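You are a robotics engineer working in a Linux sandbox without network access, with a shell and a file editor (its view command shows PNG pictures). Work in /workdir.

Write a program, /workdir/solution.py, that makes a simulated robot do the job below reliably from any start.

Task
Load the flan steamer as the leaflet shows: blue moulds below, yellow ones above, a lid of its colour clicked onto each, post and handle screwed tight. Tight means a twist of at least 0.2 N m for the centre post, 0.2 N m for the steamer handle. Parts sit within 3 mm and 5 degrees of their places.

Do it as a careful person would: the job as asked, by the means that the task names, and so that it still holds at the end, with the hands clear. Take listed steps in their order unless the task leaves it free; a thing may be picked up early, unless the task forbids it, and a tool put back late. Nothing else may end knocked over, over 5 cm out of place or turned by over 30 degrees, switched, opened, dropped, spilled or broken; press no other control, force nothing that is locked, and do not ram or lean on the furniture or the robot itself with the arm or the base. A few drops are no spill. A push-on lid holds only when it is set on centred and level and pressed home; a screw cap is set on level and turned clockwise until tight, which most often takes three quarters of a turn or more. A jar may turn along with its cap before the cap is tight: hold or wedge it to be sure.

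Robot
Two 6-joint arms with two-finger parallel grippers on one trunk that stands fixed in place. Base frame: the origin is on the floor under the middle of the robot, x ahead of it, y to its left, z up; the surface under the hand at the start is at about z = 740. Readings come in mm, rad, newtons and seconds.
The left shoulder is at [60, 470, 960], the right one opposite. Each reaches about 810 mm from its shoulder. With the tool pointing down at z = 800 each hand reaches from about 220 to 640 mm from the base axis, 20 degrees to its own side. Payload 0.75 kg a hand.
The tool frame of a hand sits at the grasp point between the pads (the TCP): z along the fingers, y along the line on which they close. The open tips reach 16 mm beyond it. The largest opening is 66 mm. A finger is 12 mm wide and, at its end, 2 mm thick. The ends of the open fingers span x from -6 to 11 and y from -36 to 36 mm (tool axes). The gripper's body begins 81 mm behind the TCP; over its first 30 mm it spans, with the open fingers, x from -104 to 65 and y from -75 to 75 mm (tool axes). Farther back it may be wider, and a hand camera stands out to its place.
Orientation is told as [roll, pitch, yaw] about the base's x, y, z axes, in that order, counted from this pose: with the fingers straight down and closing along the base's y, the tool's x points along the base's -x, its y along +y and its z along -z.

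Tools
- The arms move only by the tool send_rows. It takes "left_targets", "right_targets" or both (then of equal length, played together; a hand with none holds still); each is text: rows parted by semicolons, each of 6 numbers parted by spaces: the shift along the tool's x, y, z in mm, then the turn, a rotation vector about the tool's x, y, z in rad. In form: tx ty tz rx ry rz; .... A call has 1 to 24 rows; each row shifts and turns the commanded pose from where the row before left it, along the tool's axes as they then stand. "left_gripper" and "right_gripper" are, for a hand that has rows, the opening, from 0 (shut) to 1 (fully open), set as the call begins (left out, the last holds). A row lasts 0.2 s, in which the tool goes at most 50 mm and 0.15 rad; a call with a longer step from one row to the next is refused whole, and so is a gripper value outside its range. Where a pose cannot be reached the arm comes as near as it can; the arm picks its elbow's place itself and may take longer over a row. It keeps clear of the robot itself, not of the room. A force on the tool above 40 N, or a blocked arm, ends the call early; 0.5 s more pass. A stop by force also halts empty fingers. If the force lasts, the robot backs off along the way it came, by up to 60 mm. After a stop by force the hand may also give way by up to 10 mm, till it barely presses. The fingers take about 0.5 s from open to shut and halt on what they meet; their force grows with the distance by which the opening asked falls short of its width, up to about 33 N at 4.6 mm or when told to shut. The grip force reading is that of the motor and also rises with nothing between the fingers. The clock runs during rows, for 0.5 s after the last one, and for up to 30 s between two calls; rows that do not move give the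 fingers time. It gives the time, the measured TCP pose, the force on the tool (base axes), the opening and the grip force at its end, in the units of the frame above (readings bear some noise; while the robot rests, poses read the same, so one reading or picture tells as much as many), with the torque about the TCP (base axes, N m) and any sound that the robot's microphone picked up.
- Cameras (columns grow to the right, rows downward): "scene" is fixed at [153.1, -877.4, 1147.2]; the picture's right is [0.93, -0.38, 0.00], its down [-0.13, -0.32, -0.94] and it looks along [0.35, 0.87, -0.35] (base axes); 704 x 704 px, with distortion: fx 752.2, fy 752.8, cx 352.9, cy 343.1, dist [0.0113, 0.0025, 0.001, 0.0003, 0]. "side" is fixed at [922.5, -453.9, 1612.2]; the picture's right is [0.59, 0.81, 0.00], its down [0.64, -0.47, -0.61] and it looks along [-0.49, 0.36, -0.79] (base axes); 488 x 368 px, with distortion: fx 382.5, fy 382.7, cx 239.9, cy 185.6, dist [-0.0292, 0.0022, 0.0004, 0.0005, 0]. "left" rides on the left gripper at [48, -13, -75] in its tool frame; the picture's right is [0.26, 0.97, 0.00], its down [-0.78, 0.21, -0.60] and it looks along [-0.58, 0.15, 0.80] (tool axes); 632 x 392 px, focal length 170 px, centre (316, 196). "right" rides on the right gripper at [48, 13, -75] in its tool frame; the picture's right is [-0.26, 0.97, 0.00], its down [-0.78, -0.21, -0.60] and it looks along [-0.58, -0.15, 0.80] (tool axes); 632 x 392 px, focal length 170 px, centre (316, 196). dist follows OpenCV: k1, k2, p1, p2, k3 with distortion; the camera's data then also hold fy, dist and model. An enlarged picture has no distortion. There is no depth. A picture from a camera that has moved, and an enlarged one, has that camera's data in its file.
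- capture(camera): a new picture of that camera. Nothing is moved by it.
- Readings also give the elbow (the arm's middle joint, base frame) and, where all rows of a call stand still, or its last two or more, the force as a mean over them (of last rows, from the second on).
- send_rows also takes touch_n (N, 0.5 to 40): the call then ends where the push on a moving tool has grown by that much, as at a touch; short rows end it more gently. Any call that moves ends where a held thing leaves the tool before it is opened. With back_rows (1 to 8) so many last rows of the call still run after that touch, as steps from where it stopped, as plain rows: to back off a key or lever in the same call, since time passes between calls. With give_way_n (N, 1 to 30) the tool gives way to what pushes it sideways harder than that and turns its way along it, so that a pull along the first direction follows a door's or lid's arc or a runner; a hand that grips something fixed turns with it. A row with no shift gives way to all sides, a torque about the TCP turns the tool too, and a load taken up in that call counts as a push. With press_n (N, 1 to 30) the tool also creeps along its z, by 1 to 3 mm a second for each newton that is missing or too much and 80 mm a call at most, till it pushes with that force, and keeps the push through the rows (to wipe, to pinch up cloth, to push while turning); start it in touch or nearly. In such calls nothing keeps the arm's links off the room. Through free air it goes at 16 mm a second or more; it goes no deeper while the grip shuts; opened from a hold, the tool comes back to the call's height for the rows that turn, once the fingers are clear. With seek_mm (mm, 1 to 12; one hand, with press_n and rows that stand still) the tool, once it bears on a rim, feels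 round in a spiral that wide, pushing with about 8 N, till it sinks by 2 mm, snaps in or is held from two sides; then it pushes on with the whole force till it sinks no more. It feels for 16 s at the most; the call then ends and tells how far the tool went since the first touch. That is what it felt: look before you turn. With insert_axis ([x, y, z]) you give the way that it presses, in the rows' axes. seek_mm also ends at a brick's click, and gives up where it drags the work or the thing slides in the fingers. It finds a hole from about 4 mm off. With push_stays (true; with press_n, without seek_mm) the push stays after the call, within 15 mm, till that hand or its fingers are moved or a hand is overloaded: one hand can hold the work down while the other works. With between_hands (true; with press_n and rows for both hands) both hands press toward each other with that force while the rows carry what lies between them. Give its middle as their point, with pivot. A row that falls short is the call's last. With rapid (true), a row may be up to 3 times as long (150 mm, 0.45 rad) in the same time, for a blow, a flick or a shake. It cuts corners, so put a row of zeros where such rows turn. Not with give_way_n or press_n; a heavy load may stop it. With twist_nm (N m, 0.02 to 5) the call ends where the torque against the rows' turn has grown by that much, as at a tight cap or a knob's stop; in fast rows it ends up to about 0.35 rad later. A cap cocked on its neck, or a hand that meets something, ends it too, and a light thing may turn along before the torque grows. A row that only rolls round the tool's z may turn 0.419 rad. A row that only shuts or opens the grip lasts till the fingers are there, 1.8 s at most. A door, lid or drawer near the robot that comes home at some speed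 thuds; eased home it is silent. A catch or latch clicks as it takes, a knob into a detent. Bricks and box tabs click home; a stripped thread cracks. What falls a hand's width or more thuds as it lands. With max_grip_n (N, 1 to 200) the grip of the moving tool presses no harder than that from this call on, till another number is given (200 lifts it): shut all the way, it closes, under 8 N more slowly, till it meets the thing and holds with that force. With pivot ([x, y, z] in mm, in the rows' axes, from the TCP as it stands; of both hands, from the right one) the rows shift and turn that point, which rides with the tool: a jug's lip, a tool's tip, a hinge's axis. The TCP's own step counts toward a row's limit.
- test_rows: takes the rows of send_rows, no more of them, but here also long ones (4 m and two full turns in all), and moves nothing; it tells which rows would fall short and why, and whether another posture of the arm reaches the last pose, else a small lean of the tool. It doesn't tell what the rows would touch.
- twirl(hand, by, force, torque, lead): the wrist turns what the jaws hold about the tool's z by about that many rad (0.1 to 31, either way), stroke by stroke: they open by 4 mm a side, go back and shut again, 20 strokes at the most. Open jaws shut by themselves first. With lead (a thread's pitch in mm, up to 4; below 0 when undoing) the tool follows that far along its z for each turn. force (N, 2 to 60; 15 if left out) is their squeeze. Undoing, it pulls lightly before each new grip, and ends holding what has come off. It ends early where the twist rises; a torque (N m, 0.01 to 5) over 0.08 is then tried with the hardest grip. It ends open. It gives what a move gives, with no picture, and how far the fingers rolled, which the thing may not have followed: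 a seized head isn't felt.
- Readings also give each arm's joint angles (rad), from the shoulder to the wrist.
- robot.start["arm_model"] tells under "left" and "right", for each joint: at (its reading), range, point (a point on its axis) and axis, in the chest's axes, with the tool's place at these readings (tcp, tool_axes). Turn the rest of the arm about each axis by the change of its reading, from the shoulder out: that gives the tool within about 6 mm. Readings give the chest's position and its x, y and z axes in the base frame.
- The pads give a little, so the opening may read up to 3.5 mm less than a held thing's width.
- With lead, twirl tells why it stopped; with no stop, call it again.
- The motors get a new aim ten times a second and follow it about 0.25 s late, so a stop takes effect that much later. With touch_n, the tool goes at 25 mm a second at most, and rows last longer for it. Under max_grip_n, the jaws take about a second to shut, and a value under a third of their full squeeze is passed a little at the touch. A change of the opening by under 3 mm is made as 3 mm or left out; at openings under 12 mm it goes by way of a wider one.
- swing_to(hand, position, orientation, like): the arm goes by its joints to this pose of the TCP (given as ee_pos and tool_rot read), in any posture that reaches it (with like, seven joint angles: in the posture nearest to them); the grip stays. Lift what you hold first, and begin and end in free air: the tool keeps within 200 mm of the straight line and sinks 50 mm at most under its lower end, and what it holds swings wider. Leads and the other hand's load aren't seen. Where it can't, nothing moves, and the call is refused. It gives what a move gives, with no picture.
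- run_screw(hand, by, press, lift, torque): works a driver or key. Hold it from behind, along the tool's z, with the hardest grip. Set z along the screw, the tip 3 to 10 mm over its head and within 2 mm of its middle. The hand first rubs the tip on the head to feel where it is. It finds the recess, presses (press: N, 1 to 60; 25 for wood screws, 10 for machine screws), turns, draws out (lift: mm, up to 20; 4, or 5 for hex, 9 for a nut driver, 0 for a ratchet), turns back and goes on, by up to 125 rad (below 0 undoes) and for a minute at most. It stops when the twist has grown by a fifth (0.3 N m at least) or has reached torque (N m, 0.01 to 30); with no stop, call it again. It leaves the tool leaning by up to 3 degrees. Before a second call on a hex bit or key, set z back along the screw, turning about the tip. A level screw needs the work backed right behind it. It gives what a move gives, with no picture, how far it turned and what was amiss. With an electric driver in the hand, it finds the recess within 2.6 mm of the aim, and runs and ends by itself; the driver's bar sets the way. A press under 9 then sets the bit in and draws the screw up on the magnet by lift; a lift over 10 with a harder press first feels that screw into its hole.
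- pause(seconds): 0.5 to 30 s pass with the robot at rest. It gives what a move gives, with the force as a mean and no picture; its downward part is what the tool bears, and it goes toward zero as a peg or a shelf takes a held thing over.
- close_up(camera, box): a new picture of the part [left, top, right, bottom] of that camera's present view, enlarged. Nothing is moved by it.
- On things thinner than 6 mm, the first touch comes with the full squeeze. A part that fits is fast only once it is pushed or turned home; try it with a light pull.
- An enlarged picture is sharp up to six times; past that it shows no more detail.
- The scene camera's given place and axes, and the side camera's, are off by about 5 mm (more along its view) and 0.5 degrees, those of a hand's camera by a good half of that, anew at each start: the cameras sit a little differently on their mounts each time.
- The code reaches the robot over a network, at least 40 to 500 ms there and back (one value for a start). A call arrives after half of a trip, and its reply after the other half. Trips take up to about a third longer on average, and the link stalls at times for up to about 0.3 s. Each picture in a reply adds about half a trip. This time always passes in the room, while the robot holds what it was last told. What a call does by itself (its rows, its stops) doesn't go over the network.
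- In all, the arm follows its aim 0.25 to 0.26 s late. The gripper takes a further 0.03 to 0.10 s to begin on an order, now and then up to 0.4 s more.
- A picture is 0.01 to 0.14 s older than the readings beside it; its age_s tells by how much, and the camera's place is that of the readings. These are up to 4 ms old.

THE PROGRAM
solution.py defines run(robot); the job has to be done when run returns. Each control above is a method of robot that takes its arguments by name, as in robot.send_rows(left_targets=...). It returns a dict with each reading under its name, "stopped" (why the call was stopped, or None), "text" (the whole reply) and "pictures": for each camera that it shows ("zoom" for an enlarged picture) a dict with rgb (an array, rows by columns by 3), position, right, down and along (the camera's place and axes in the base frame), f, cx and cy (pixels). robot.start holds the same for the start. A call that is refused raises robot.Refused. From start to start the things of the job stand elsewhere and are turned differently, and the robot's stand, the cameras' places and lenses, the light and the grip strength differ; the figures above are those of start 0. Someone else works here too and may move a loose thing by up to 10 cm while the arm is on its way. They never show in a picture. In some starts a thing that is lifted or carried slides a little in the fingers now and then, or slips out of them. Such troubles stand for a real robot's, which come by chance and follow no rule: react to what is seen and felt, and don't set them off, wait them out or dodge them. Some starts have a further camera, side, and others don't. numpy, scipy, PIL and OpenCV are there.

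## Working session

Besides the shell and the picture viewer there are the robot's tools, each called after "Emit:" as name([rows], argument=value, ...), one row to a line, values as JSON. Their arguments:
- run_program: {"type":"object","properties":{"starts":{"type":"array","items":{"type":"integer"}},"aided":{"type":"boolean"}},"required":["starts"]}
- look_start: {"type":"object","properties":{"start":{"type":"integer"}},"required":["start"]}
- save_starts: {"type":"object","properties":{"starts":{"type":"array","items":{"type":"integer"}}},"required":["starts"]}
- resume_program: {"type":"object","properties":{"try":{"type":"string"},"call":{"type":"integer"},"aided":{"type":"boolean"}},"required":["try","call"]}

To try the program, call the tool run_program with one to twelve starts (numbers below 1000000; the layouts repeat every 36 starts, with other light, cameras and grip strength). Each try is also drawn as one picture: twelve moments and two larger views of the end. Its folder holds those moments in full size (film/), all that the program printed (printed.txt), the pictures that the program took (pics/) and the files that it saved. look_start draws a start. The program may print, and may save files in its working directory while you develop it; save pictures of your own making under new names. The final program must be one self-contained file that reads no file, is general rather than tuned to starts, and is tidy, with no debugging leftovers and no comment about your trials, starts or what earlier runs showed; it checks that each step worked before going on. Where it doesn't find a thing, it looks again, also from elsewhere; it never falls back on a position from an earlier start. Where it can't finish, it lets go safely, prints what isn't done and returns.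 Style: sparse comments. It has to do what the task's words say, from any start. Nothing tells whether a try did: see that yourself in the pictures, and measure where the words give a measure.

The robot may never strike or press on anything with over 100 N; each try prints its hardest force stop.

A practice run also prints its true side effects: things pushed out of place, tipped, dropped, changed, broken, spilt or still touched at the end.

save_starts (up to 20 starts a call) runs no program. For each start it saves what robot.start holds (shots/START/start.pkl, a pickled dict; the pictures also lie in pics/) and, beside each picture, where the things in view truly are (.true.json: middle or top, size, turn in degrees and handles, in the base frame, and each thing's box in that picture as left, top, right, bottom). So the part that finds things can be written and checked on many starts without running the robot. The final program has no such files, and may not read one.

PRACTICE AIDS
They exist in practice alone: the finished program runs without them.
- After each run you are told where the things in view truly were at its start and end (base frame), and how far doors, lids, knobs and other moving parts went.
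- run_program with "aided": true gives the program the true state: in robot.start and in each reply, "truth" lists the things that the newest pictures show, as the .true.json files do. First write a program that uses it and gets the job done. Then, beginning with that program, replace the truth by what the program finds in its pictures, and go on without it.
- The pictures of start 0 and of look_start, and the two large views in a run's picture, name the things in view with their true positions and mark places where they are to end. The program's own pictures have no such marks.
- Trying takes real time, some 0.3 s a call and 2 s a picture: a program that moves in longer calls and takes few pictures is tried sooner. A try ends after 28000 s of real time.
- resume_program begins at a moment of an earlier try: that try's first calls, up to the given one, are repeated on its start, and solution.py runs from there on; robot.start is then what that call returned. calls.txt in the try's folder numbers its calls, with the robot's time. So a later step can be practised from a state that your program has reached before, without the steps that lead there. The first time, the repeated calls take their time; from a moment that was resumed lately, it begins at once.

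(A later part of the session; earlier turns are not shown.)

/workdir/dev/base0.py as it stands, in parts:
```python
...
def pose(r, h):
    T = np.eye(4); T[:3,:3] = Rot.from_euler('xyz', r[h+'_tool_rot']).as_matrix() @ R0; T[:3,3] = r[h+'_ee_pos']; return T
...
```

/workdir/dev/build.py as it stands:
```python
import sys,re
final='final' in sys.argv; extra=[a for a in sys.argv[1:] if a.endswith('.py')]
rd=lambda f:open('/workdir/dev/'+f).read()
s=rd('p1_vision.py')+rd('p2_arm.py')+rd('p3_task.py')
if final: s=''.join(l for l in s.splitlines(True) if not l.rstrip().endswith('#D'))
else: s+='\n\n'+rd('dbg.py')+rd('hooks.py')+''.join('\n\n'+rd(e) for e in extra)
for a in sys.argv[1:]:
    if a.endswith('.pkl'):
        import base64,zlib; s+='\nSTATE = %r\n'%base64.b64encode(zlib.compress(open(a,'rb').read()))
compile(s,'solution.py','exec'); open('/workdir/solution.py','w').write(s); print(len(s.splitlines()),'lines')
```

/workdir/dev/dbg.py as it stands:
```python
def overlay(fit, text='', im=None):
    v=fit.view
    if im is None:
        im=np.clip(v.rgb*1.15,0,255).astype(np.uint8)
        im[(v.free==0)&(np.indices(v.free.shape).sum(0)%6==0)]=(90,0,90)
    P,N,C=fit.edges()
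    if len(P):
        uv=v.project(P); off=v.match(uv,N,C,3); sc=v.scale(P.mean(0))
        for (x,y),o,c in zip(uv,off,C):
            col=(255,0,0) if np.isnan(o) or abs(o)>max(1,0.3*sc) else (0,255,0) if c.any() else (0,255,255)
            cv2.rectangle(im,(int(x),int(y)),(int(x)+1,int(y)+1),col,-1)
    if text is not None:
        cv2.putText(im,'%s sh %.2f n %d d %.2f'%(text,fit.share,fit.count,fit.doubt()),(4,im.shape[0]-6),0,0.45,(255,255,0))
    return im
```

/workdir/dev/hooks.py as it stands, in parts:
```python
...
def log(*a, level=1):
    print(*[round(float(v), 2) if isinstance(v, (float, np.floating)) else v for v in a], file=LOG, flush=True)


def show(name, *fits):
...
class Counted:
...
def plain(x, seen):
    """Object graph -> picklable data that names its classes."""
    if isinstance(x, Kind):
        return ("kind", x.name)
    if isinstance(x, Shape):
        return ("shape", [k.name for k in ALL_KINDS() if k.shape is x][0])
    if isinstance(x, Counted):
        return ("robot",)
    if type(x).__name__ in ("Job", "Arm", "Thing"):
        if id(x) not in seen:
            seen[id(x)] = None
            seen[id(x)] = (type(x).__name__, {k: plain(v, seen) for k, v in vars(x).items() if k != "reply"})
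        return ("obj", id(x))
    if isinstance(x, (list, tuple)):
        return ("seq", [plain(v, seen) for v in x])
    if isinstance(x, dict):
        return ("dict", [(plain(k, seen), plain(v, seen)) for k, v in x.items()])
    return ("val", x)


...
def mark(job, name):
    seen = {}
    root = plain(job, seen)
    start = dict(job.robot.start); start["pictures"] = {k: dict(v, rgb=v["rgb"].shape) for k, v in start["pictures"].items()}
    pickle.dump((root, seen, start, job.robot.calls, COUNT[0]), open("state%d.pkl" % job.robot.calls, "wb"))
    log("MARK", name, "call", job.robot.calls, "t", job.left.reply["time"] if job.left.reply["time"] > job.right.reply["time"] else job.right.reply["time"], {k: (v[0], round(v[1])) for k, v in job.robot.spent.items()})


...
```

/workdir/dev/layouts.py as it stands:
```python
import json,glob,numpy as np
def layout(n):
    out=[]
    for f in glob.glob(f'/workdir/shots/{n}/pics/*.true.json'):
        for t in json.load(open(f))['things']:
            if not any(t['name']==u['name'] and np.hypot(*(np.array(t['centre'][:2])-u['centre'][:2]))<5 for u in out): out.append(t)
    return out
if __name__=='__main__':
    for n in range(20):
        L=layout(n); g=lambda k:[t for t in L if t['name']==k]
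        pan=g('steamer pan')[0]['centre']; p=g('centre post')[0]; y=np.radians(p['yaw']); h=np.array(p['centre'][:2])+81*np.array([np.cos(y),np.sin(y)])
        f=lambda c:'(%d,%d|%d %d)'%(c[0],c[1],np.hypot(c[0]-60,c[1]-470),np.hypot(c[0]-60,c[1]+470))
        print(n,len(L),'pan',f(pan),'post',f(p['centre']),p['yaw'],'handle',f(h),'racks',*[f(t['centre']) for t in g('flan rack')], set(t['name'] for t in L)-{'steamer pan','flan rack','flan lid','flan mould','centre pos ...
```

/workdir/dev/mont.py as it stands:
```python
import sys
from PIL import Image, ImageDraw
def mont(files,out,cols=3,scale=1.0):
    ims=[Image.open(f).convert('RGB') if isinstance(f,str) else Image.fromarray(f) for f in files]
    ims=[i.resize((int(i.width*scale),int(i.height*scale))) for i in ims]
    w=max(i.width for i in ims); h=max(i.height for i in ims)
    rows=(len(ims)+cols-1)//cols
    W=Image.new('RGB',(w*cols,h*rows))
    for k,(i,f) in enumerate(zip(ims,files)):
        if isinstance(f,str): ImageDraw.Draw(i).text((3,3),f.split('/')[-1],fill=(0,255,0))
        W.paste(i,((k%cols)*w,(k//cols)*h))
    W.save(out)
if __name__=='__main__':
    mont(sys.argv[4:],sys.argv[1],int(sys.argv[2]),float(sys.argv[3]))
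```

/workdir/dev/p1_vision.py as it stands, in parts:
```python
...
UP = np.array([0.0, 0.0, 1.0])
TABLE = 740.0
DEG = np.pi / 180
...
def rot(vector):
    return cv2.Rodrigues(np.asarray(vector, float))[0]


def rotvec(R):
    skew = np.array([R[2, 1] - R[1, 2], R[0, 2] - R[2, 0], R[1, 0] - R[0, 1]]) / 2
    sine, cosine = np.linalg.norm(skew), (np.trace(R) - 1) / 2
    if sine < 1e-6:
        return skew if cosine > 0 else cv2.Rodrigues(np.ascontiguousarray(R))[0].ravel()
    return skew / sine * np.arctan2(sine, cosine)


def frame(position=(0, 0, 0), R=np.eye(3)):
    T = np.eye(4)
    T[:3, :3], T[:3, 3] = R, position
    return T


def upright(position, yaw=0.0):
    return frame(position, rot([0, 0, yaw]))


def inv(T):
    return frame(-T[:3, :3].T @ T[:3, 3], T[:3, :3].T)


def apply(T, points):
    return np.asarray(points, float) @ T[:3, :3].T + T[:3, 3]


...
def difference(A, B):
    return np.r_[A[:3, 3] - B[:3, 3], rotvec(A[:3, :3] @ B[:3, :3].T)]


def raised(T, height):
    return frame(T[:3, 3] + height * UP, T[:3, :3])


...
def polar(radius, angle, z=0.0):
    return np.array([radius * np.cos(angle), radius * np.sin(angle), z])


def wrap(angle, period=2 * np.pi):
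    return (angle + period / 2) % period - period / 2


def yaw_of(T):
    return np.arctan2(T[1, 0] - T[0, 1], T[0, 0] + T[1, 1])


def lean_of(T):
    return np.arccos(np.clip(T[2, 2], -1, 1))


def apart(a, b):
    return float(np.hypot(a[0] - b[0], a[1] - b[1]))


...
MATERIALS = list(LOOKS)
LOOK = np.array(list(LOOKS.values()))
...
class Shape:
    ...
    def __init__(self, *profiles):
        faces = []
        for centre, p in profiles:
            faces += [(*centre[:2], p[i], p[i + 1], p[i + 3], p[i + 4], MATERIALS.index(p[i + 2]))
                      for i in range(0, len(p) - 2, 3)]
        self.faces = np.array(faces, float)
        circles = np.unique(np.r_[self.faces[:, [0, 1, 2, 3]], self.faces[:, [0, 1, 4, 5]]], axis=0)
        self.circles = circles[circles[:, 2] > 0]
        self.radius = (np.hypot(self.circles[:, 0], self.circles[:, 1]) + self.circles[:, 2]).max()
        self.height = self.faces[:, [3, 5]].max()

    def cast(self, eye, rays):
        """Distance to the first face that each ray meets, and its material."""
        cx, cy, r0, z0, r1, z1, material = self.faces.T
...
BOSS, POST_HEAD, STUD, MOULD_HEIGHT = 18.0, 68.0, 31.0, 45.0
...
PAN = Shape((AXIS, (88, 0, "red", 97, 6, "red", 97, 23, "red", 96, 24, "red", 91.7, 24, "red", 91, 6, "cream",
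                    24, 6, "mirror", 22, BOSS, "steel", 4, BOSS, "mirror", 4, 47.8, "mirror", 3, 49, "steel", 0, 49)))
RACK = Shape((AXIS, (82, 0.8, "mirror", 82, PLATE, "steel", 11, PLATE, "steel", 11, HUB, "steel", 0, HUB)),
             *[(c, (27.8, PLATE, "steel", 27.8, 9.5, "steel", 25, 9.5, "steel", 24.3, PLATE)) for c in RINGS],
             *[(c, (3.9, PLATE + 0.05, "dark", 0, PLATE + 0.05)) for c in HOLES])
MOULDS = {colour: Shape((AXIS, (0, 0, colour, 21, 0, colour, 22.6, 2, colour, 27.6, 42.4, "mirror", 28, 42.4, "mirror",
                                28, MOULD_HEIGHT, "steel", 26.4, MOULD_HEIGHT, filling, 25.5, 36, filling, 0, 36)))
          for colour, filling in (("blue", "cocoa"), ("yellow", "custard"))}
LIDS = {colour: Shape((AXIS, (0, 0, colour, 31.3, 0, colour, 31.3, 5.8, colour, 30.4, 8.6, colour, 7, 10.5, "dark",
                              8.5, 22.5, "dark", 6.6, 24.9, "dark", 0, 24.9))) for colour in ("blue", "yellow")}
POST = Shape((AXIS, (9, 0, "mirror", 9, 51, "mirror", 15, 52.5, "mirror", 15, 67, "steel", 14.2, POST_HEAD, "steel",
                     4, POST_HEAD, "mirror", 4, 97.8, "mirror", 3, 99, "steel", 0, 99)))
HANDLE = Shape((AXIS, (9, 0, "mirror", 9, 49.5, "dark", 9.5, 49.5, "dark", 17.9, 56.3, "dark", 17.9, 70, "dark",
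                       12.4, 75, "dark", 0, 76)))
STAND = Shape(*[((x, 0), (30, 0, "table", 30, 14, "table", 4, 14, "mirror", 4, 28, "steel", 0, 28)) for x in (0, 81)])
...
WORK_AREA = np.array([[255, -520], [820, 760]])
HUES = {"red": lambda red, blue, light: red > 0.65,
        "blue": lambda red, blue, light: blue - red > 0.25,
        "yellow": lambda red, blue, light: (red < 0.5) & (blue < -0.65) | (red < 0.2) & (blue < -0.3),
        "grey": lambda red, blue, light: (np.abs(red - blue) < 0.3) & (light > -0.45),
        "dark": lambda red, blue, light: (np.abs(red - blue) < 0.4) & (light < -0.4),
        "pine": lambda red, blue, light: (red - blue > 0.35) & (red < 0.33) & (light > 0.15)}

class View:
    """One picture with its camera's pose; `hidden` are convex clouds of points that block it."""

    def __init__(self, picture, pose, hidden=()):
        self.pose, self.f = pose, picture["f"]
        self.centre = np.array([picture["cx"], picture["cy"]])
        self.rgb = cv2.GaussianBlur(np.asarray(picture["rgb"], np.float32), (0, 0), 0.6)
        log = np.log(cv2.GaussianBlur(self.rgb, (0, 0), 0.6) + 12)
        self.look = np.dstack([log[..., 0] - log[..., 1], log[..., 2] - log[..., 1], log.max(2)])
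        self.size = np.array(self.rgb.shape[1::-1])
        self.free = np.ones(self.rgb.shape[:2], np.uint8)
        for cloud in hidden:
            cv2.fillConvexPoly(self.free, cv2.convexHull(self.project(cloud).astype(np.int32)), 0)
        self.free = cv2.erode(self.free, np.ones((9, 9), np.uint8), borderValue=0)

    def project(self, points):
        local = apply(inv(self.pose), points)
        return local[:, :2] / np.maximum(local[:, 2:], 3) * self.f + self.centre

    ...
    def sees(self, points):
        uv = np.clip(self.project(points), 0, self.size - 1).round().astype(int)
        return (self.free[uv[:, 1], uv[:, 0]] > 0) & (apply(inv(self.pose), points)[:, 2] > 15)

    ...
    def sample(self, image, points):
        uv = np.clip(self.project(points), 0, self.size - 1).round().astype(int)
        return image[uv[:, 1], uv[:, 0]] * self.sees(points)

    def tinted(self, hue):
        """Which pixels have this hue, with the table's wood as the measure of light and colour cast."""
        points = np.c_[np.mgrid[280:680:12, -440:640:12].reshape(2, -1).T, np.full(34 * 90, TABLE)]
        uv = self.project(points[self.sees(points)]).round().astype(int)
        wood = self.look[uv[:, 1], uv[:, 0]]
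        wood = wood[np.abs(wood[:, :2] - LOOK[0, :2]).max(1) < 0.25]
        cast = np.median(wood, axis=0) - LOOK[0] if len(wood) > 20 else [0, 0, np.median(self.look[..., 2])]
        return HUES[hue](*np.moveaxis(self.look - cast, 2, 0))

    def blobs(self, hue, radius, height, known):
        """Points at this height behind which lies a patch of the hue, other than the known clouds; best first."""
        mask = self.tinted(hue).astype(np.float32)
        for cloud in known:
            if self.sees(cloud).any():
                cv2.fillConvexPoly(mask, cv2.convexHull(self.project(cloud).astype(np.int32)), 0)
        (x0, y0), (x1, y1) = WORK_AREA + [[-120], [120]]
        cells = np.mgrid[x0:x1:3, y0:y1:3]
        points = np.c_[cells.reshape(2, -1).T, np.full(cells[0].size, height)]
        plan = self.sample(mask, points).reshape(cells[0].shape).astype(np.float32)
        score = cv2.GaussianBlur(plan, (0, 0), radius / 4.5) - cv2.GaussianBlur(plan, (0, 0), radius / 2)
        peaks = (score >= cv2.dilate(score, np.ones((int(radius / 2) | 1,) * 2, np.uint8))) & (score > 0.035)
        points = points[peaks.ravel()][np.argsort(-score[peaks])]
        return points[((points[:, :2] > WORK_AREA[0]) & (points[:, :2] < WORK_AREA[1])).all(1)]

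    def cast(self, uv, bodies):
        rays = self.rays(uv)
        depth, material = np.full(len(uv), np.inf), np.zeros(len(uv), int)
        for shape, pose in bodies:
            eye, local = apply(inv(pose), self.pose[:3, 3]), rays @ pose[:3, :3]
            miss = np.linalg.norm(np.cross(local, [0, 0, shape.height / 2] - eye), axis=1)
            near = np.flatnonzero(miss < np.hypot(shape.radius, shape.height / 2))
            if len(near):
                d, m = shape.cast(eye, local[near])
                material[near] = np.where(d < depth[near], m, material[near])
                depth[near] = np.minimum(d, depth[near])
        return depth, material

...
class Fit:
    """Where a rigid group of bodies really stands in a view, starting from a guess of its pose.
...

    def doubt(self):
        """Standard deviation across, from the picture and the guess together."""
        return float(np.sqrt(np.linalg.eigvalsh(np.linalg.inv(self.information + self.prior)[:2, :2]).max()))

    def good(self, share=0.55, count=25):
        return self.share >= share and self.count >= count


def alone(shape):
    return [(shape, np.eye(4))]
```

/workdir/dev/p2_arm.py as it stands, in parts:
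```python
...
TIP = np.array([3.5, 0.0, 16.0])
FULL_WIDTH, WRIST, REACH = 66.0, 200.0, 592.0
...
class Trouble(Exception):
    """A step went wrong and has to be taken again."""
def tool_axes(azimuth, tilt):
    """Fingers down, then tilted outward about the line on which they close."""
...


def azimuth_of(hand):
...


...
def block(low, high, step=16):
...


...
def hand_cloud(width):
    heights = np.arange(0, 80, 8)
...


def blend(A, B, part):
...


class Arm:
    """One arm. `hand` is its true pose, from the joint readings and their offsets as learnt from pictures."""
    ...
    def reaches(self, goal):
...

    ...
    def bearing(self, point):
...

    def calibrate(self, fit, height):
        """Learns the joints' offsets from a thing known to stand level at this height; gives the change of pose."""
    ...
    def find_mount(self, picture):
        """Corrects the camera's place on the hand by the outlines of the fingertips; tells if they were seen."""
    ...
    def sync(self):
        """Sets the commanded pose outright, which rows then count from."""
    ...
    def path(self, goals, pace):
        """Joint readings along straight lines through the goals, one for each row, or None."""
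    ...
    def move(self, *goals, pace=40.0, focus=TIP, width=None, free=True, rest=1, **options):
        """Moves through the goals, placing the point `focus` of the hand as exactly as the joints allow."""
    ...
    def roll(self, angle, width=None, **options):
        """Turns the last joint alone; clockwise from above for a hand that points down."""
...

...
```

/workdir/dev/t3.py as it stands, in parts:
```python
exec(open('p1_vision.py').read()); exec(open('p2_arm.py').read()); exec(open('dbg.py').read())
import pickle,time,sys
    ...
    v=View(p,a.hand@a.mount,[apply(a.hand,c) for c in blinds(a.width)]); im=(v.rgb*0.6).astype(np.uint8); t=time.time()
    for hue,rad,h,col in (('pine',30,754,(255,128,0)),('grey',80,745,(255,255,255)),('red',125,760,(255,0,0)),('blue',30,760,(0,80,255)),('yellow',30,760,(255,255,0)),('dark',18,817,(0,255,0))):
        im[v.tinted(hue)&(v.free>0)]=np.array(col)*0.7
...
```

View /tmp/m.png

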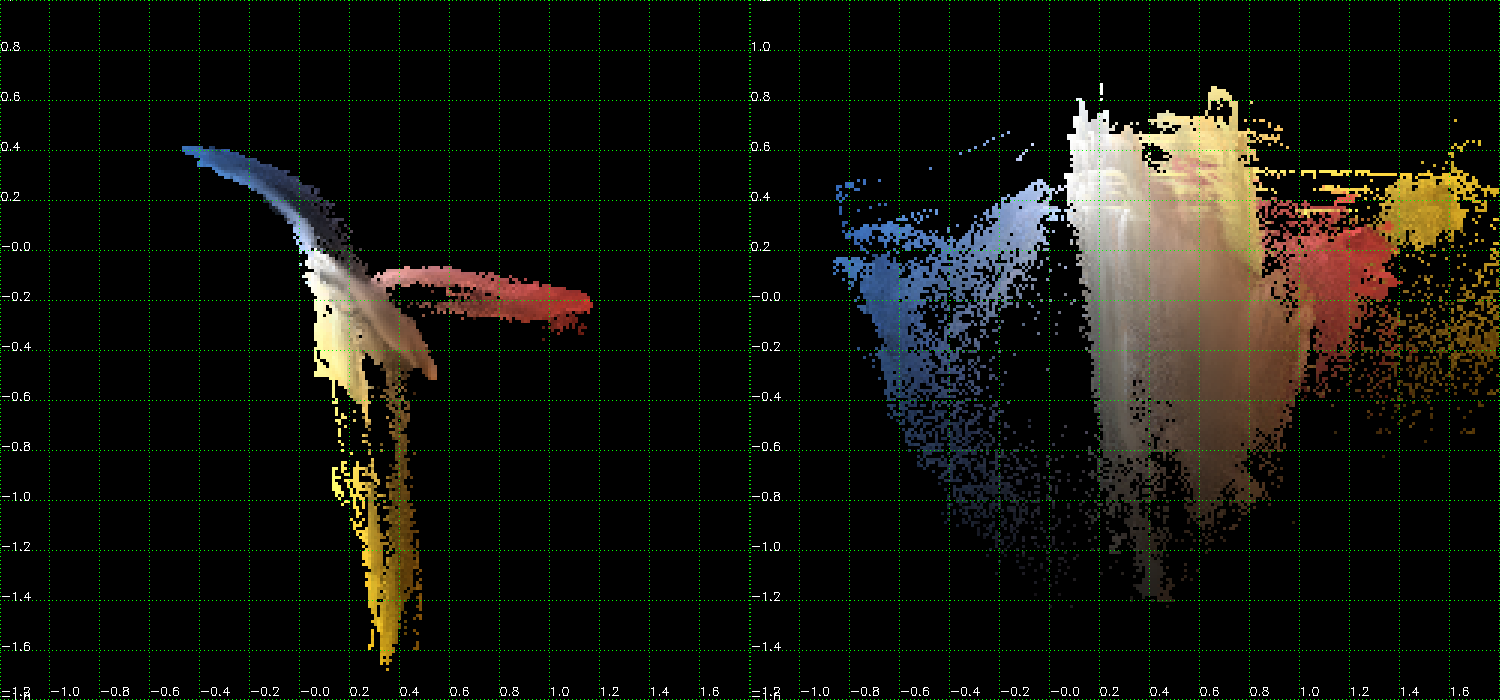

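```bash
cd /workdir/dev; python - <<'E'
s=open('p1_vision.py').read()
a=s.index('HUES = {'); b=s.index('\n\nclass View')
s=s[:a]+'''HUES = {"red": lambda red, blue, light: (red + blue > 0.25) & (red > 0.4),
        "blue": lambda red, blue, light: red - blue < -0.02,
        "yellow": lambda red, blue, light: red + blue < -0.17,
        "grey": lambda red, blue, light: (np.abs(red - blue - 0.15) < 0.17) & (light > -0.45),
        "dark": lambda red, blue, light: (np.abs(red - blue - 0.25) < 0.3) & (light < -0.45),
        "pine": lambda red, blue, light: (red + blue < -0.05) & (red - blue > 0.45) & (light > 0)}
'''+s[b:]
a=s.index('    def blobs('); b=s.index('    def cast(self, uv, bodies)')
s=s[:a]+'''    def blobs(self, hue, radii, height, known):
        """Middles of rings or discs of the hue at this height, other than the known clouds; best first."""
        mask = self.tinted(hue).astype(np.float32)
        for cloud in known:
            if self.sees(cloud).any():
                cv2.fillConvexPoly(mask, cv2.convexHull(self.project(cloud).astype(np.int32)), 0)
        (x0, y0), (x1, y1) = WORK_AREA + [[-120], [120]]
        cells = np.mgrid[x0:x1:3, y0:y1:3]
        points = np.c_[cells.reshape(2, -1).T, np.full(cells[0].size, height)]
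        plan = self.sample(mask, points).reshape(cells[0].shape).astype(np.float32)
        r = np.hypot(*np.mgrid[-135:136:3, -135:136:3])
        inside, outside = (r >= radii[0]) & (r <= radii[1]), (r > radii[1] + 8) & (r < radii[1] + 30)
        score = cv2.GaussianBlur(cv2.filter2D(plan, -1, inside / inside.sum() - outside / outside.sum()), (0, 0), 2)
        peaks = (score >= cv2.dilate(score, np.ones((int(radii[1] / 1.5) | 1,) * 2, np.uint8))) & (score > 0.08)
        points = points[peaks.ravel()][np.argsort(-score[peaks])]
        return points[((points[:, :2] > WORK_AREA[0]) & (points[:, :2] < WORK_AREA[1])).all(1)]

'''+s[b:]
open('p1_vision.py','w').write(s)
t=open('t3.py').read()
t=t.replace("('grey',80,745","('grey',(0,80),745").replace("('red',125,760","('red',(86,100),760").replace("('blue',30,760","('blue',(0,30),760").replace("('yellow',30,760","('yellow',(0,30),760").replace("('dark',18,817","('dark',(0,18),817")
open('t3.py','w').write(t)
E
python t3.py
```

```text
0.1338508129119873
```

View /tmp/m.png

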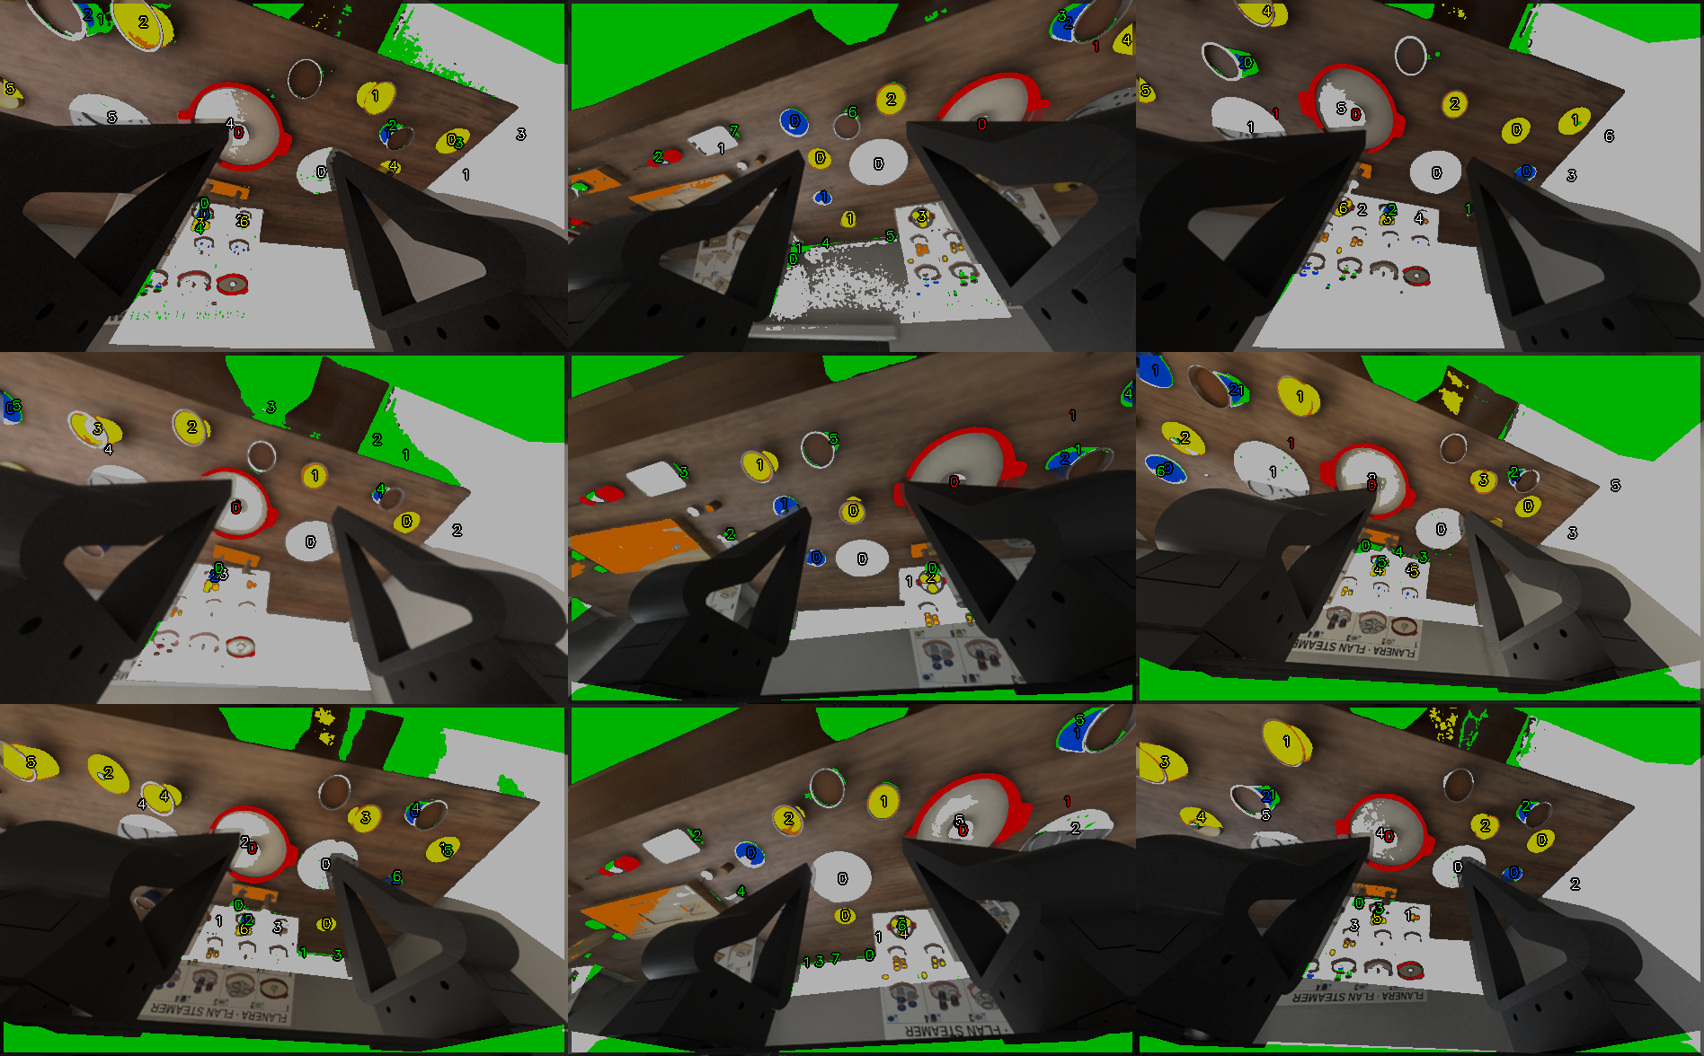

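```bash
cd /workdir/dev; python - <<'E'
s=open('p1_vision.py').read()
def rep(a,b):
    global s
    assert s.count(a)==1,a
    s=s.replace(a,b)
rep('''        "pine": lambda''','''        "rim": lambda red, blue, light: light - cv2.GaussianBlur(light, (0, 0), 2.5) > 0.07,
        "pine": lambda''')
rep('''        self.size = np.array(self.rgb.shape[1::-1])
''','''        self.size, self.plain = np.array(self.rgb.shape[1::-1]), None
''')
a=s.index('        points = np.c_[np.mgrid[280'); b=s.index('    def blobs(')
s=s[:a]+'''        if self.plain is None:
            points = np.c_[np.mgrid[280:680:8, -440:640:8].reshape(2, -1).T, np.full(50 * 135, TABLE)]
            uv = self.project(points[self.sees(points)]).round().astype(int)
            wood = self.look[uv[:, 1], uv[:, 0]]
            wood = wood[np.abs(wood[:, :2] - LOOK[0, :2]).max(1) < 0.2]
            cast = np.median(wood, axis=0) - LOOK[0] if len(wood) > 20 else [0, 0, np.median(self.look[..., 2])]
            self.plain = np.moveaxis(self.look - cast, 2, 0)
        return HUES[hue](*self.plain)

'''+s[b:]
rep('''    def doubt(self):''','''    def mismatch(self):
        """The area in which blue or yellow is seen but not expected, or the other way round, over the bodies' own."""
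        view, bodies = self.view, [(shape, self.pose @ place) for shape, place in self.parts]
        uv = view.project(np.concatenate([apply(pose, shape.outline) for shape, pose in bodies]))
        pad = 0.15 * np.ptp(uv, axis=0)
        uv = np.array(np.meshgrid(*np.linspace(uv.min(0) - pad, uv.max(0) + pad, 26).T)).reshape(2, -1).T
        u, v = np.clip(uv, 0, view.size - 1).astype(int).T
        material, free = view.cast(uv, [*bodies, *self.others])[1], view.free[v, u] > 0
        wrong = (view.tinted("blue")[v, u] != (material == MATERIALS.index("blue"))) | (
            view.tinted("yellow")[v, u] != np.isin(material, [MATERIALS.index("yellow"), MATERIALS.index("custard")]))
        return (wrong & free).sum() / max((np.isfinite(view.cast(uv, bodies)[0]) & free).sum(), 1)

    def doubt(self):''')
rep('''        self.height = self.faces[:, [3, 5]].max()
''','''        self.height = self.faces[:, [3, 5]].max()
        self.outline = np.array([polar(r, a, z) for x, y, r, z in self.circles if x == y == 0
                                 for a in np.linspace(0, 2 * np.pi, 24 if r > 40 else 12, endpoint=False)])
''')
open('p1_vision.py','w').write(s)
E
cat > p3_task.py <<'E'


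# ---------------------------------------------------------------- the things on the table

class Kind:
    """A sort of part: where it is pinched, its width there, the opening for it, and how deep its seat takes it."""

    def __init__(self, name, shape, count, pinch=0.0, pad=TIP, width=0.0, gape=0.0, engage=0.0):
        self.name, self.shape, self.count = name, shape, count
        self.pinch, self.pad, self.width, self.gape, self.engage = pinch, np.array(pad), width, gape, engage


PAN_KIND, STAND_KIND = Kind("pan", PAN, 1), Kind("stand", STAND, 0)
RACK_KIND = Kind("rack", RACK, 2, 14, (2.5, 0, 8), 21, 38, STUD)
MOULD_KINDS = {c: Kind(c + " mould", MOULDS[c], 3, 40, (2.5, 0, 4), 55, 66, 6.5) for c in MOULDS}
LID_KINDS = {c: Kind(c + " lid", LIDS[c], 3, 21.5, (2.5, 0, 8.5), 15, 38, 4.7) for c in LIDS}
POST_KIND = Kind("post", POST, 1, 60, (0, 0, 6), 28, 48, 7)
HANDLE_KIND = Kind("handle", HANDLE, 1, 63, (0, 0, 6), 34, 54, 7)
SCREWS = (POST_KIND, HANDLE_KIND)
STAND_TOP, PEG_SPACING, THREAD, LID_REST, LID_HOME = TABLE + 14, 81.0, 4.0, 40.3, 39.0

# What gives each kind away in a wide picture: a hue, as a ring or disc at some height.
SIGNS = [("red", (86, 100), 20, [PAN_KIND]), ("grey", (0, 80), 4, [RACK_KIND]),
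         ("yellow", (0, 30), 22, [MOULD_KINDS["yellow"], LID_KINDS["yellow"]]),
         ("blue", (0, 30), 20, [MOULD_KINDS["blue"], LID_KINDS["blue"]]),
         ("rim", (23, 31), 45, list(MOULD_KINDS.values())),
         ("dark", (0, 18), 78, [HANDLE_KIND]), ("grey", (0, 16), 50, [POST_KIND])]
KINDS = list(dict.fromkeys(kind for *_, kinds in SIGNS for kind in kinds))


class Thing:
    """`floor` is the height at which it is known to stand level, `base` the part of the steamer that bears it."""

    def __init__(self, kind, pose, floor=None):
        self.kind, self.shape, self.pose, self.floor = kind, kind.shape, pose, floor
        self.base, self.held = None, None

    @property
    def at(self):
        return self.pose[:3, 3]

    def level(self):
        return self.pose if self.floor is None else upright([*self.at[:2], self.floor], yaw_of(self.pose))

    def cloud(self, margin=0.0, pose=None):
        points = self.shape.outline
        spread = np.sign(points - [0, 0, self.shape.height / 2]) * UP + points * [1, 1, 0] / np.hypot(
            points[:, :1], points[:, 1:2])
        return apply(self.pose if pose is None else pose, points + margin * spread)

    def pillars(self):
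        """Upright columns (x, y, radius, top) that enclose the thing."""
        lean = lean_of(self.pose)
        if lean > 6 * DEG:
            points = self.cloud()
            return np.c_[points[:, :2], np.full(len(points), 7), points[:, 2]]
        circles = self.shape.circles[self.shape.circles[:, 2] > 3.95]
        centres = apply(self.pose, circles[:, [0, 1, 3]])
        columns = np.c_[centres[:, :2], np.maximum(circles[:, 2], 8), centres[:, 2] + circles[:, 2] * np.sin(lean)]
        if self.kind is PAN_KIND:
            columns = np.r_[columns, [[*apply(self.pose, (x, y, 0))[:2], 20, TABLE + 24]
                                      for x in (-15, 15) for y in (-98, 98)]]
        return columns


def pillars(things):
    return np.concatenate([[[0, 0, 1e4, TABLE]], *(t.pillars() for t in things)])


def headroom(points, columns, margin):
    """How far the points could sink before they meet a column that is within the margin of them."""
    aside = np.hypot(points[:, :1] - columns[:, 0], points[:, 1:2] - columns[:, 1]) - columns[:, 2]
    return np.where(aside < margin, points[:, 2:] - columns[:, 3], np.inf).min()


def swung(A, B, turn, part):
    """The hand's axes on the way from A to B, turning about the vertical by `turn` in all."""
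    return rot(UP * turn * part) @ blend(A, frame(R=rot(-UP * turn)) @ B, part)[:3, :3]


class Bench:
    """What is known of the things on the table, and the looking and travelling between them."""

    def __init__(self, robot):
        self.robot = robot
        self.left, self.right = self.arms = Arm(robot, "left"), Arm(robot, "right")
        self.things, self.lost, self.parked, self.tuned = [], {}, [], []

    def all(self, kind):
        return [t for t in self.things if t.kind is kind]

    def loose(self, kind):
        return [t for t in self.all(kind) if t.base is None]

    def missing(self, kind):
        return len(self.all(kind)) < kind.count

    @property
    def pan(self):
        return self.all(PAN_KIND)[0]

    def nearest_arm(self, point):
        return min(self.arms, key=lambda arm: apart(arm.shoulder, point))

    def family(self, root):
        return [root] + [member for t in self.things if t.base is root for member in self.family(t)]

    def around(self, point, *but, within=330):
        return [t for t in self.things if t not in but and apart(t.at, point) < within]

    def forget(self, thing):
        self.things.remove(thing)
        self.lost[thing.kind] = thing.at

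    # ---- travelling

    def travel(self, arm, goal, width=None, **options):
        """Takes the hand to the goal; a load goes as low as the things in between allow."""
        for other in self.arms:
            if other is not arm and other not in self.parked:
                self.park(other)
        self.parked = [other for other in self.parked if other is not arm]
        self.cross(arm, goal, width, **options)

    def park(self, arm):
        self.cross(arm, frame((300, 540 * arm.side, TABLE + 270), tool_axes(0.3 * arm.side, 0)), FULL_WIDTH)
        self.parked.append(arm)

    def cross(self, arm, goal, width, **options):
        start, load = arm.hand, arm.load
        cloud = hand_cloud(max(arm.width, width or 0))
        cloud = np.r_[cloud, load.cloud(0, load.held)] if load else cloud
        columns = pillars([t for t in self.things if t is not load])
        corners = [start[:2, 3], goal[:2, 3]]
        if apart(*corners) > 130:  # keep in front of the leaflet
            corners[1:1] = [(600, y) for x, y in corners if x > 610]
        corners = np.array(corners)
        marks = np.r_[0, np.cumsum(np.linalg.norm(np.diff(corners, axis=0), axis=1) + 1e-6)]
        pace, short = (32 if load else 44), wrap(azimuth_of(goal) - azimuth_of(start))
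        pitch = np.linalg.norm(rotvec(swung(start, goal, short, 0).T @ rot(-UP * short) @ goal[:3, :3]))
        for turn in (short, short - np.sign(short) * 2 * np.pi):
            n = 3 * int(max(marks[-1] / pace, np.hypot(turn, pitch) / 0.135) + 1)
            way = np.linspace(0, marks[-1], n + 1)
            poses = [frame([*(np.interp(s, marks, c) for c in corners.T), 0], swung(start, goal, turn, s / way[-1]))
                     for s in way]
            need = np.array([12 - headroom(apply(pose, cloud), columns, 18 if load else 28) for pose in poses])
            if not load:
                need = np.maximum(need + 10, min(TABLE + 90, max(start[2, 3], goal[2, 3])))
            need = np.array([need[max(k - 2, 0):k + 3].max() for k in range(0, n + 1, 3)])
            need[[0, -1]] = np.maximum(need[[0, -1]], [start[2, 3], goal[2, 3]])
            need = np.minimum(np.maximum.accumulate(need), np.maximum.accumulate(need[::-1])[::-1])
            need = (need - np.abs(way[::3, None] - way[::3])).max(1)
            stops = [raised(pose, height) for pose, height in zip(poses[::3], need)]
            stops = stops[int(need[0] < start[2, 3] + 2):len(stops) - int(need[-1] < goal[2, 3] + 2)] + [goal]
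            if arm.path(stops, 48):
                return arm.move(*stops, pace=48, width=width, **options)
        raise Trouble(f"the {arm.name} hand has no way to {goal[:3, 3].round()}")

    def look_from(self, arm, point, height, swing=0.0):
        """Brings the point on the table into the free part of the hand camera's view; tells if that was possible."""
        for tilt in np.array([12, 25, 0, 38, 50]) * DEG:
            R = tool_axes(arm.bearing(point) + swing, tilt)
            ray = R @ [-0.17, 0, 1]
            goal = frame([*point[:2], TABLE] + ray * height / ray[2] - R @ arm.mount[:3, 3], R)
            if arm.reaches(goal):
                self.travel(arm, goal, FULL_WIDTH)
                return True
        return False

    # ---- looking

    def fit(self, view, thing, guess, **options):
        others = [(t.shape, t.pose) for t in self.around(guess[:3, 3], thing, within=190)]
        return Fit(view, guess, alone(thing.shape), others, **options)

    def sight(self, arm, thing, search, learn=True):
        """Looks where exactly a loose thing stands; one that has gone is forgotten."""
        level, screw = thing.floor is not None, thing.kind in SCREWS
        spread = (6, 5, 0.1, 0.1) if not level else (6, 2, 0.005, 0.05) if screw else (6, 4, 0.015, 0.05)
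        fit = self.fit(arm.view(thing.cloud(search + 4, thing.level())), thing, thing.level(), spread=spread,
                       search=search, search_yaw=0.1 * (thing.kind is RACK_KIND and search > 10))
        show("sight " + thing.kind.name, fit)  #D
        if not fit.good(0.45 if screw else 0.55) or fit.mismatch() > 0.4:
            self.forget(thing)
            raise Trouble(f"the {thing.kind.name} is not where it was")
        thing.pose = arm.calibrate(fit, thing.floor) @ fit.pose if learn and level and not screw else fit.pose

    def sight_family(self, view, root, search):
        """Looks where the pan or a rack stands, with all that it bears; tells whether it was seen."""
        members, rack = self.family(root), root.kind is RACK_KIND
        others = [(t.shape, t.pose) for t in self.around(root.at, *members, within=260)]
        fit = Fit(view, root.level(), [(t.shape, inv(root.pose) @ t.pose) for t in members], others,
                  (5, 3, 0.03, 0.04) if rack else (5, 3, 0.012, 0.001), search, 0.07 * rack)
        show("family " + root.kind.name, fit)  #D
        if fit.good(0.5, 60):
            change, shift = fit.pose @ inv(root.pose), frame((fit.pose[:3, 3] - root.at) * [1, 1, 0])
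            for t in self.family(self.pan):
                t.pose = (change if t in members else shift) @ t.pose
        return fit.good(0.5, 60)

    def sight_load(self, arm, view):
        """Looks how the load sits in the fingers."""
        thing = arm.load
        thing.pose = arm.hand @ thing.held
        fit = self.fit(view, thing, thing.pose, spread=(1.5, 1.2, 0.012, 0.03), search=2)
        if not fit.good(0.65):
            fits = [self.fit(view, thing, raised(thing.pose, -drop), spread=(3, 3, 0.08, 0.08), search=5)
                    for drop in (0, 4, 8)]
            fit = max(fits, key=lambda f: f.share) if max(f.share for f in fits) > fit.share + 0.12 else fit
        show("held " + thing.kind.name, fit)  #D
        log("   slid", difference(inv(arm.hand) @ fit.pose, thing.held) * [1, 1, 1, 57, 57, 57], "w", arm.width)  #D
        if fit.good(0.5):
            thing.pose, thing.held = fit.pose, inv(arm.hand) @ fit.pose

    # ---- searching

    def survey(self):
        for arm in self.arms:
            arm.find_mount(self.robot.start["pictures"][arm.name])
            arm.sync()
        spots = [(440, 130, 400), (520, 450, 380), (440, -110, 400), (540, -300, 380)]
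        if any(self.missing(kind) for kind in KINDS):
            self.sweep(spots, KINDS)

    def sweep(self, spots, kinds, tipped=False):
        """Looks at these spots (x, y, height, swing) and then all over the table, until the kinds are complete."""
        grid = [(x, y, 300, swing) for swing in (0, 0.7) for y in (-340, -120, 100, 340, 570) for x in (370, 640)]
        for x, y, *manner in spots + grid:
            if not any(self.missing(kind) for kind in kinds):
                return
            arm = self.nearest_arm((x, y))
            if self.look_from(arm, (x, y), *manner):
                self.scan(arm, kinds, tipped)

    def search(self, kind):
        if self.missing(kind):
            x, y = self.lost.get(kind, (450, 0))[:2]
            spots = [(x, y, 260, 0), (x, y, 260, 0.9), (x, y, 260, -0.9), (x, y, 400, 0)]
            self.sweep(spots, [kind, HANDLE_KIND] if kind is POST_KIND else [kind], True)

    def scan(self, arm, wanted, tipped):
        """Takes a closer look at all that might be one of the missing things."""
        wide = arm.view()
        if arm not in self.tuned:
            self.tune(arm, wide)
        for hue, radii, height, kinds in SIGNS:
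            tried = []
            while arm in self.tuned and len(tried) < 7 and any(k in wanted and self.missing(k) for k in kinds):
                if kinds == [POST_KIND] and (self.post_by_stand(arm, wide) or not tipped):
                    break
                wide.pose = arm.hand @ arm.mount
                known = [t.cloud(7) for t in self.things if hue not in LIDS or t.kind in kinds]
                seeds = [seed for seed in wide.blobs(hue, radii, TABLE + height, known)
                         if all(apart(seed, other) > 25 for other in tried)]
                if not seeds:
                    break
                tried.append(seeds[0])
                self.examine(arm, seeds[0], kinds, tipped)

    def tune(self, arm, wide):
        """Finds the pan, which tells how the hand really stands and ties the two arms' measures together."""
        hue, radii, height, _ = SIGNS[0]
        for seed in wide.blobs(hue, radii, TABLE + height, [])[:2]:
            view, at = arm.view(seed + block((-135, -135, 0), (135, 135, 0), 90)), seed
            for lean in (0.08, 0.03):
                fit = Fit(view, upright([*at[:2], TABLE]), alone(PAN), (), (15, 250 * lean, lean, 0.001), 400 * lean)
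                show("pan", fit)  #D
                if not fit.good(0.5, 120):
                    break
                at = (arm.calibrate(fit, TABLE) @ fit.pose)[:3, 3]
                view.pose = arm.hand @ arm.mount
            else:
                if self.missing(PAN_KIND):
                    self.things.append(Thing(PAN_KIND, upright(at, self.heading(view, at)), TABLE))
                elif apart(at, self.pan.at) < 40:
                    log("shift", self.pan.at - at)  #D
                    arm.shift((self.pan.at - at) * [1, 1, 0])
                self.tuned.append(arm)
                return

    @staticmethod
    def heading(view, at):
        """The direction square to the pan's ears."""
        angles = np.arange(360) * DEG
        points = np.array([at + polar(r, a, 22) for r in (104, 107, 110) for a in angles])
        red = (view.sample(view.tinted("red") - 0.5, points)).reshape(6, 180).mean(0)
        score = sum(np.roll(red, k) * (1 if abs(k) < 14 else -1) for k in range(-26, 27))
        return wrap((score.argmax() - 90) * DEG, np.pi)

    def examine(self, arm, seed, kinds, tipped):
        reach = max(max(k.shape.radius, k.shape.height / 2) for k in kinds) + 38
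        view = arm.view(seed + block((-reach, -reach, -15), (reach, reach, 25), 300))
        found = [self.recognise(view, Thing(kind, np.eye(4)), seed, tipped) for kind in kinds]
        score, fit, thing = max(found, key=lambda item: item[0])
        show("found %s %.2f" % (thing.kind.name, score), fit)  #D
        if score < (0.42 if thing.kind in SCREWS else 0.5):
            return
        learn = thing.floor is not None and thing.kind not in SCREWS
        thing.pose = arm.calibrate(fit, thing.floor) @ fit.pose if learn else fit.pose
        twins = sorted(self.loose(thing.kind), key=lambda t: apart(t.at, thing.at))
        if twins and (apart(twins[0].at, thing.at) < 35 or not self.missing(thing.kind)):
            self.things.remove(twins[0])
        if self.missing(thing.kind):
            self.things.append(thing)

    def recognise(self, view, thing, seed, tipped):
        """How well the thing explains what is seen toward the seed: standing, else in any pose of rest."""
        kind, eye = thing.kind, view.pose[:3, 3]
        ray = (seed - eye) / (seed[2] - eye[2])
        rate = lambda fit: (fit.share - fit.mismatch() / 2) * min(1, fit.count / 70)
        turn = 60 * DEG * (kind is RACK_KIND)
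        standing = []
        for floor in (STAND_TOP, TABLE)[kind not in SCREWS:1 + (tipped or kind not in SCREWS)]:
            middle = seed + ray * (floor + 0.75 * thing.shape.height - seed[2]) * (kind in SCREWS)
            fit = self.fit(view, thing, upright([*middle[:2], floor]), search=32, search_yaw=turn,
                           spread=(8, 3, 0.01, 0.1) if kind in SCREWS else (8, 5, 0.025, 0.1))
            standing.append((rate(fit), fit, floor))
        score, fit, thing.floor = max(standing, key=lambda item: item[0])
        if not tipped or score > 0.72 and lean_of(fit.pose) < 2 * DEG and abs(fit.pose[2, 3] - thing.floor) < 4:
            return score, fit, thing
        columns, centre = pillars(self.around(seed, within=260)), thing.shape.height / 2 * UP
        heights, fits = np.arange(TABLE, TABLE + 210, 4.0), []
        for lean in np.array((0, 12, 24) if turn else (0, 20, 40, 62, 86, 115, 145, 180)) * DEG:
            for direction in np.linspace(0, 2 * np.pi, max(int(18 * np.sin(lean)), 1), endpoint=False):
                R = rot(polar(lean, direction)) @ rot(UP * yaw_of(fit.pose))
                poses = [frame(seed + ray * (z - seed[2]) - R @ centre, R) for z in heights]
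                free = np.array([headroom(thing.cloud(0, pose), columns, -6) > -2 for pose in poses])
                fits += [self.fit(view, thing, poses[k + 1], spread=(8, 8, 0.2, 0.2), search=15)
                         for k in np.flatnonzero(free[1:] & ~free[:-1])[:3]]
        fits = [self.fit(view, thing, f.pose, spread=(8, 8, 0.2, 0.2), search=6, search_yaw=turn)
                for f in sorted(fits, key=rate)[-6:]]
        best = max(fits, key=rate, default=fit)
        if rate(best) > score + 0.05:
            score, fit, thing.floor = rate(best), best, None
        return score, fit, thing

    def post_by_stand(self, arm, wide):
        """The post stands on the other peg of the wooden stand that bears the handle."""
        for handle in self.loose(HANDLE_KIND):
            if handle.floor != STAND_TOP or POST_KIND in self.lost and self.all(STAND_KIND):
                continue
            view = arm.view(handle.at + block((-120, -120, 0), (120, 120, 70), 300))
            angles, board = np.arange(0, 360, 2) * DEG, block((10, -20, 0), (100, 20, 0), 5)
            pine = view.tinted("pine") - 0.3
            scores = [view.sample(pine, apply(upright(handle.level()[:3, 3], a), board)).mean() for a in angles]
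            stand = upright(handle.level()[:3, 3] * [1, 1, 0] + TABLE * UP, angles[np.argmax(scores)])
            post = Thing(POST_KIND, upright(apply(stand, (PEG_SPACING, 0, STAND_TOP - TABLE))), STAND_TOP)
            fit = self.fit(view, post, post.pose, spread=(5, 2, 0.005, 0.1), search=12)
            show("post by stand %.2f" % max(scores), fit)  #D
            if max(scores) > 0.1:
                post.pose = fit.pose if fit.good(0.45) else post.pose
                self.things = [t for t in self.things if t.kind is not STAND_KIND] + [post, Thing(STAND_KIND, stand)]
                return True
        return False
E
cat > s1.py <<'E'
def compare(job):
    T=[t for t in job.robot.start.get('truth',[])]
    for t in job.things:
        c=apply(t.pose,[0,0,t.shape.height/2]); u=min(T,key=lambda u:apart(u['centre'],c)) if T else None
        log('THING',t.kind.name,t.at,'yaw %.1f'%(yaw_of(t.pose)/DEG),*( (u['name'],c-u['centre'],'%.1f'%(wrap(yaw_of(t.pose)-(u['yaw']+90)*DEG,120*DEG)/DEG) if t.kind in (RACK_KIND,PAN_KIND) else '') if u and apart(u['centre'],c)<45 else ()))
def run(robot):
    robot=Counted(robot); job=Bench(robot); job.survey(); compare(job); mark(job,'survey')
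    print('missing',[k.name for k in KINDS if job.missing(k)])
E
sed -i 's/("Job", "Arm", "Thing")/("Job", "Bench", "Arm", "Thing", "Seat")/' hooks.py; python build.py s1.py
```

```text
1182 lines
```

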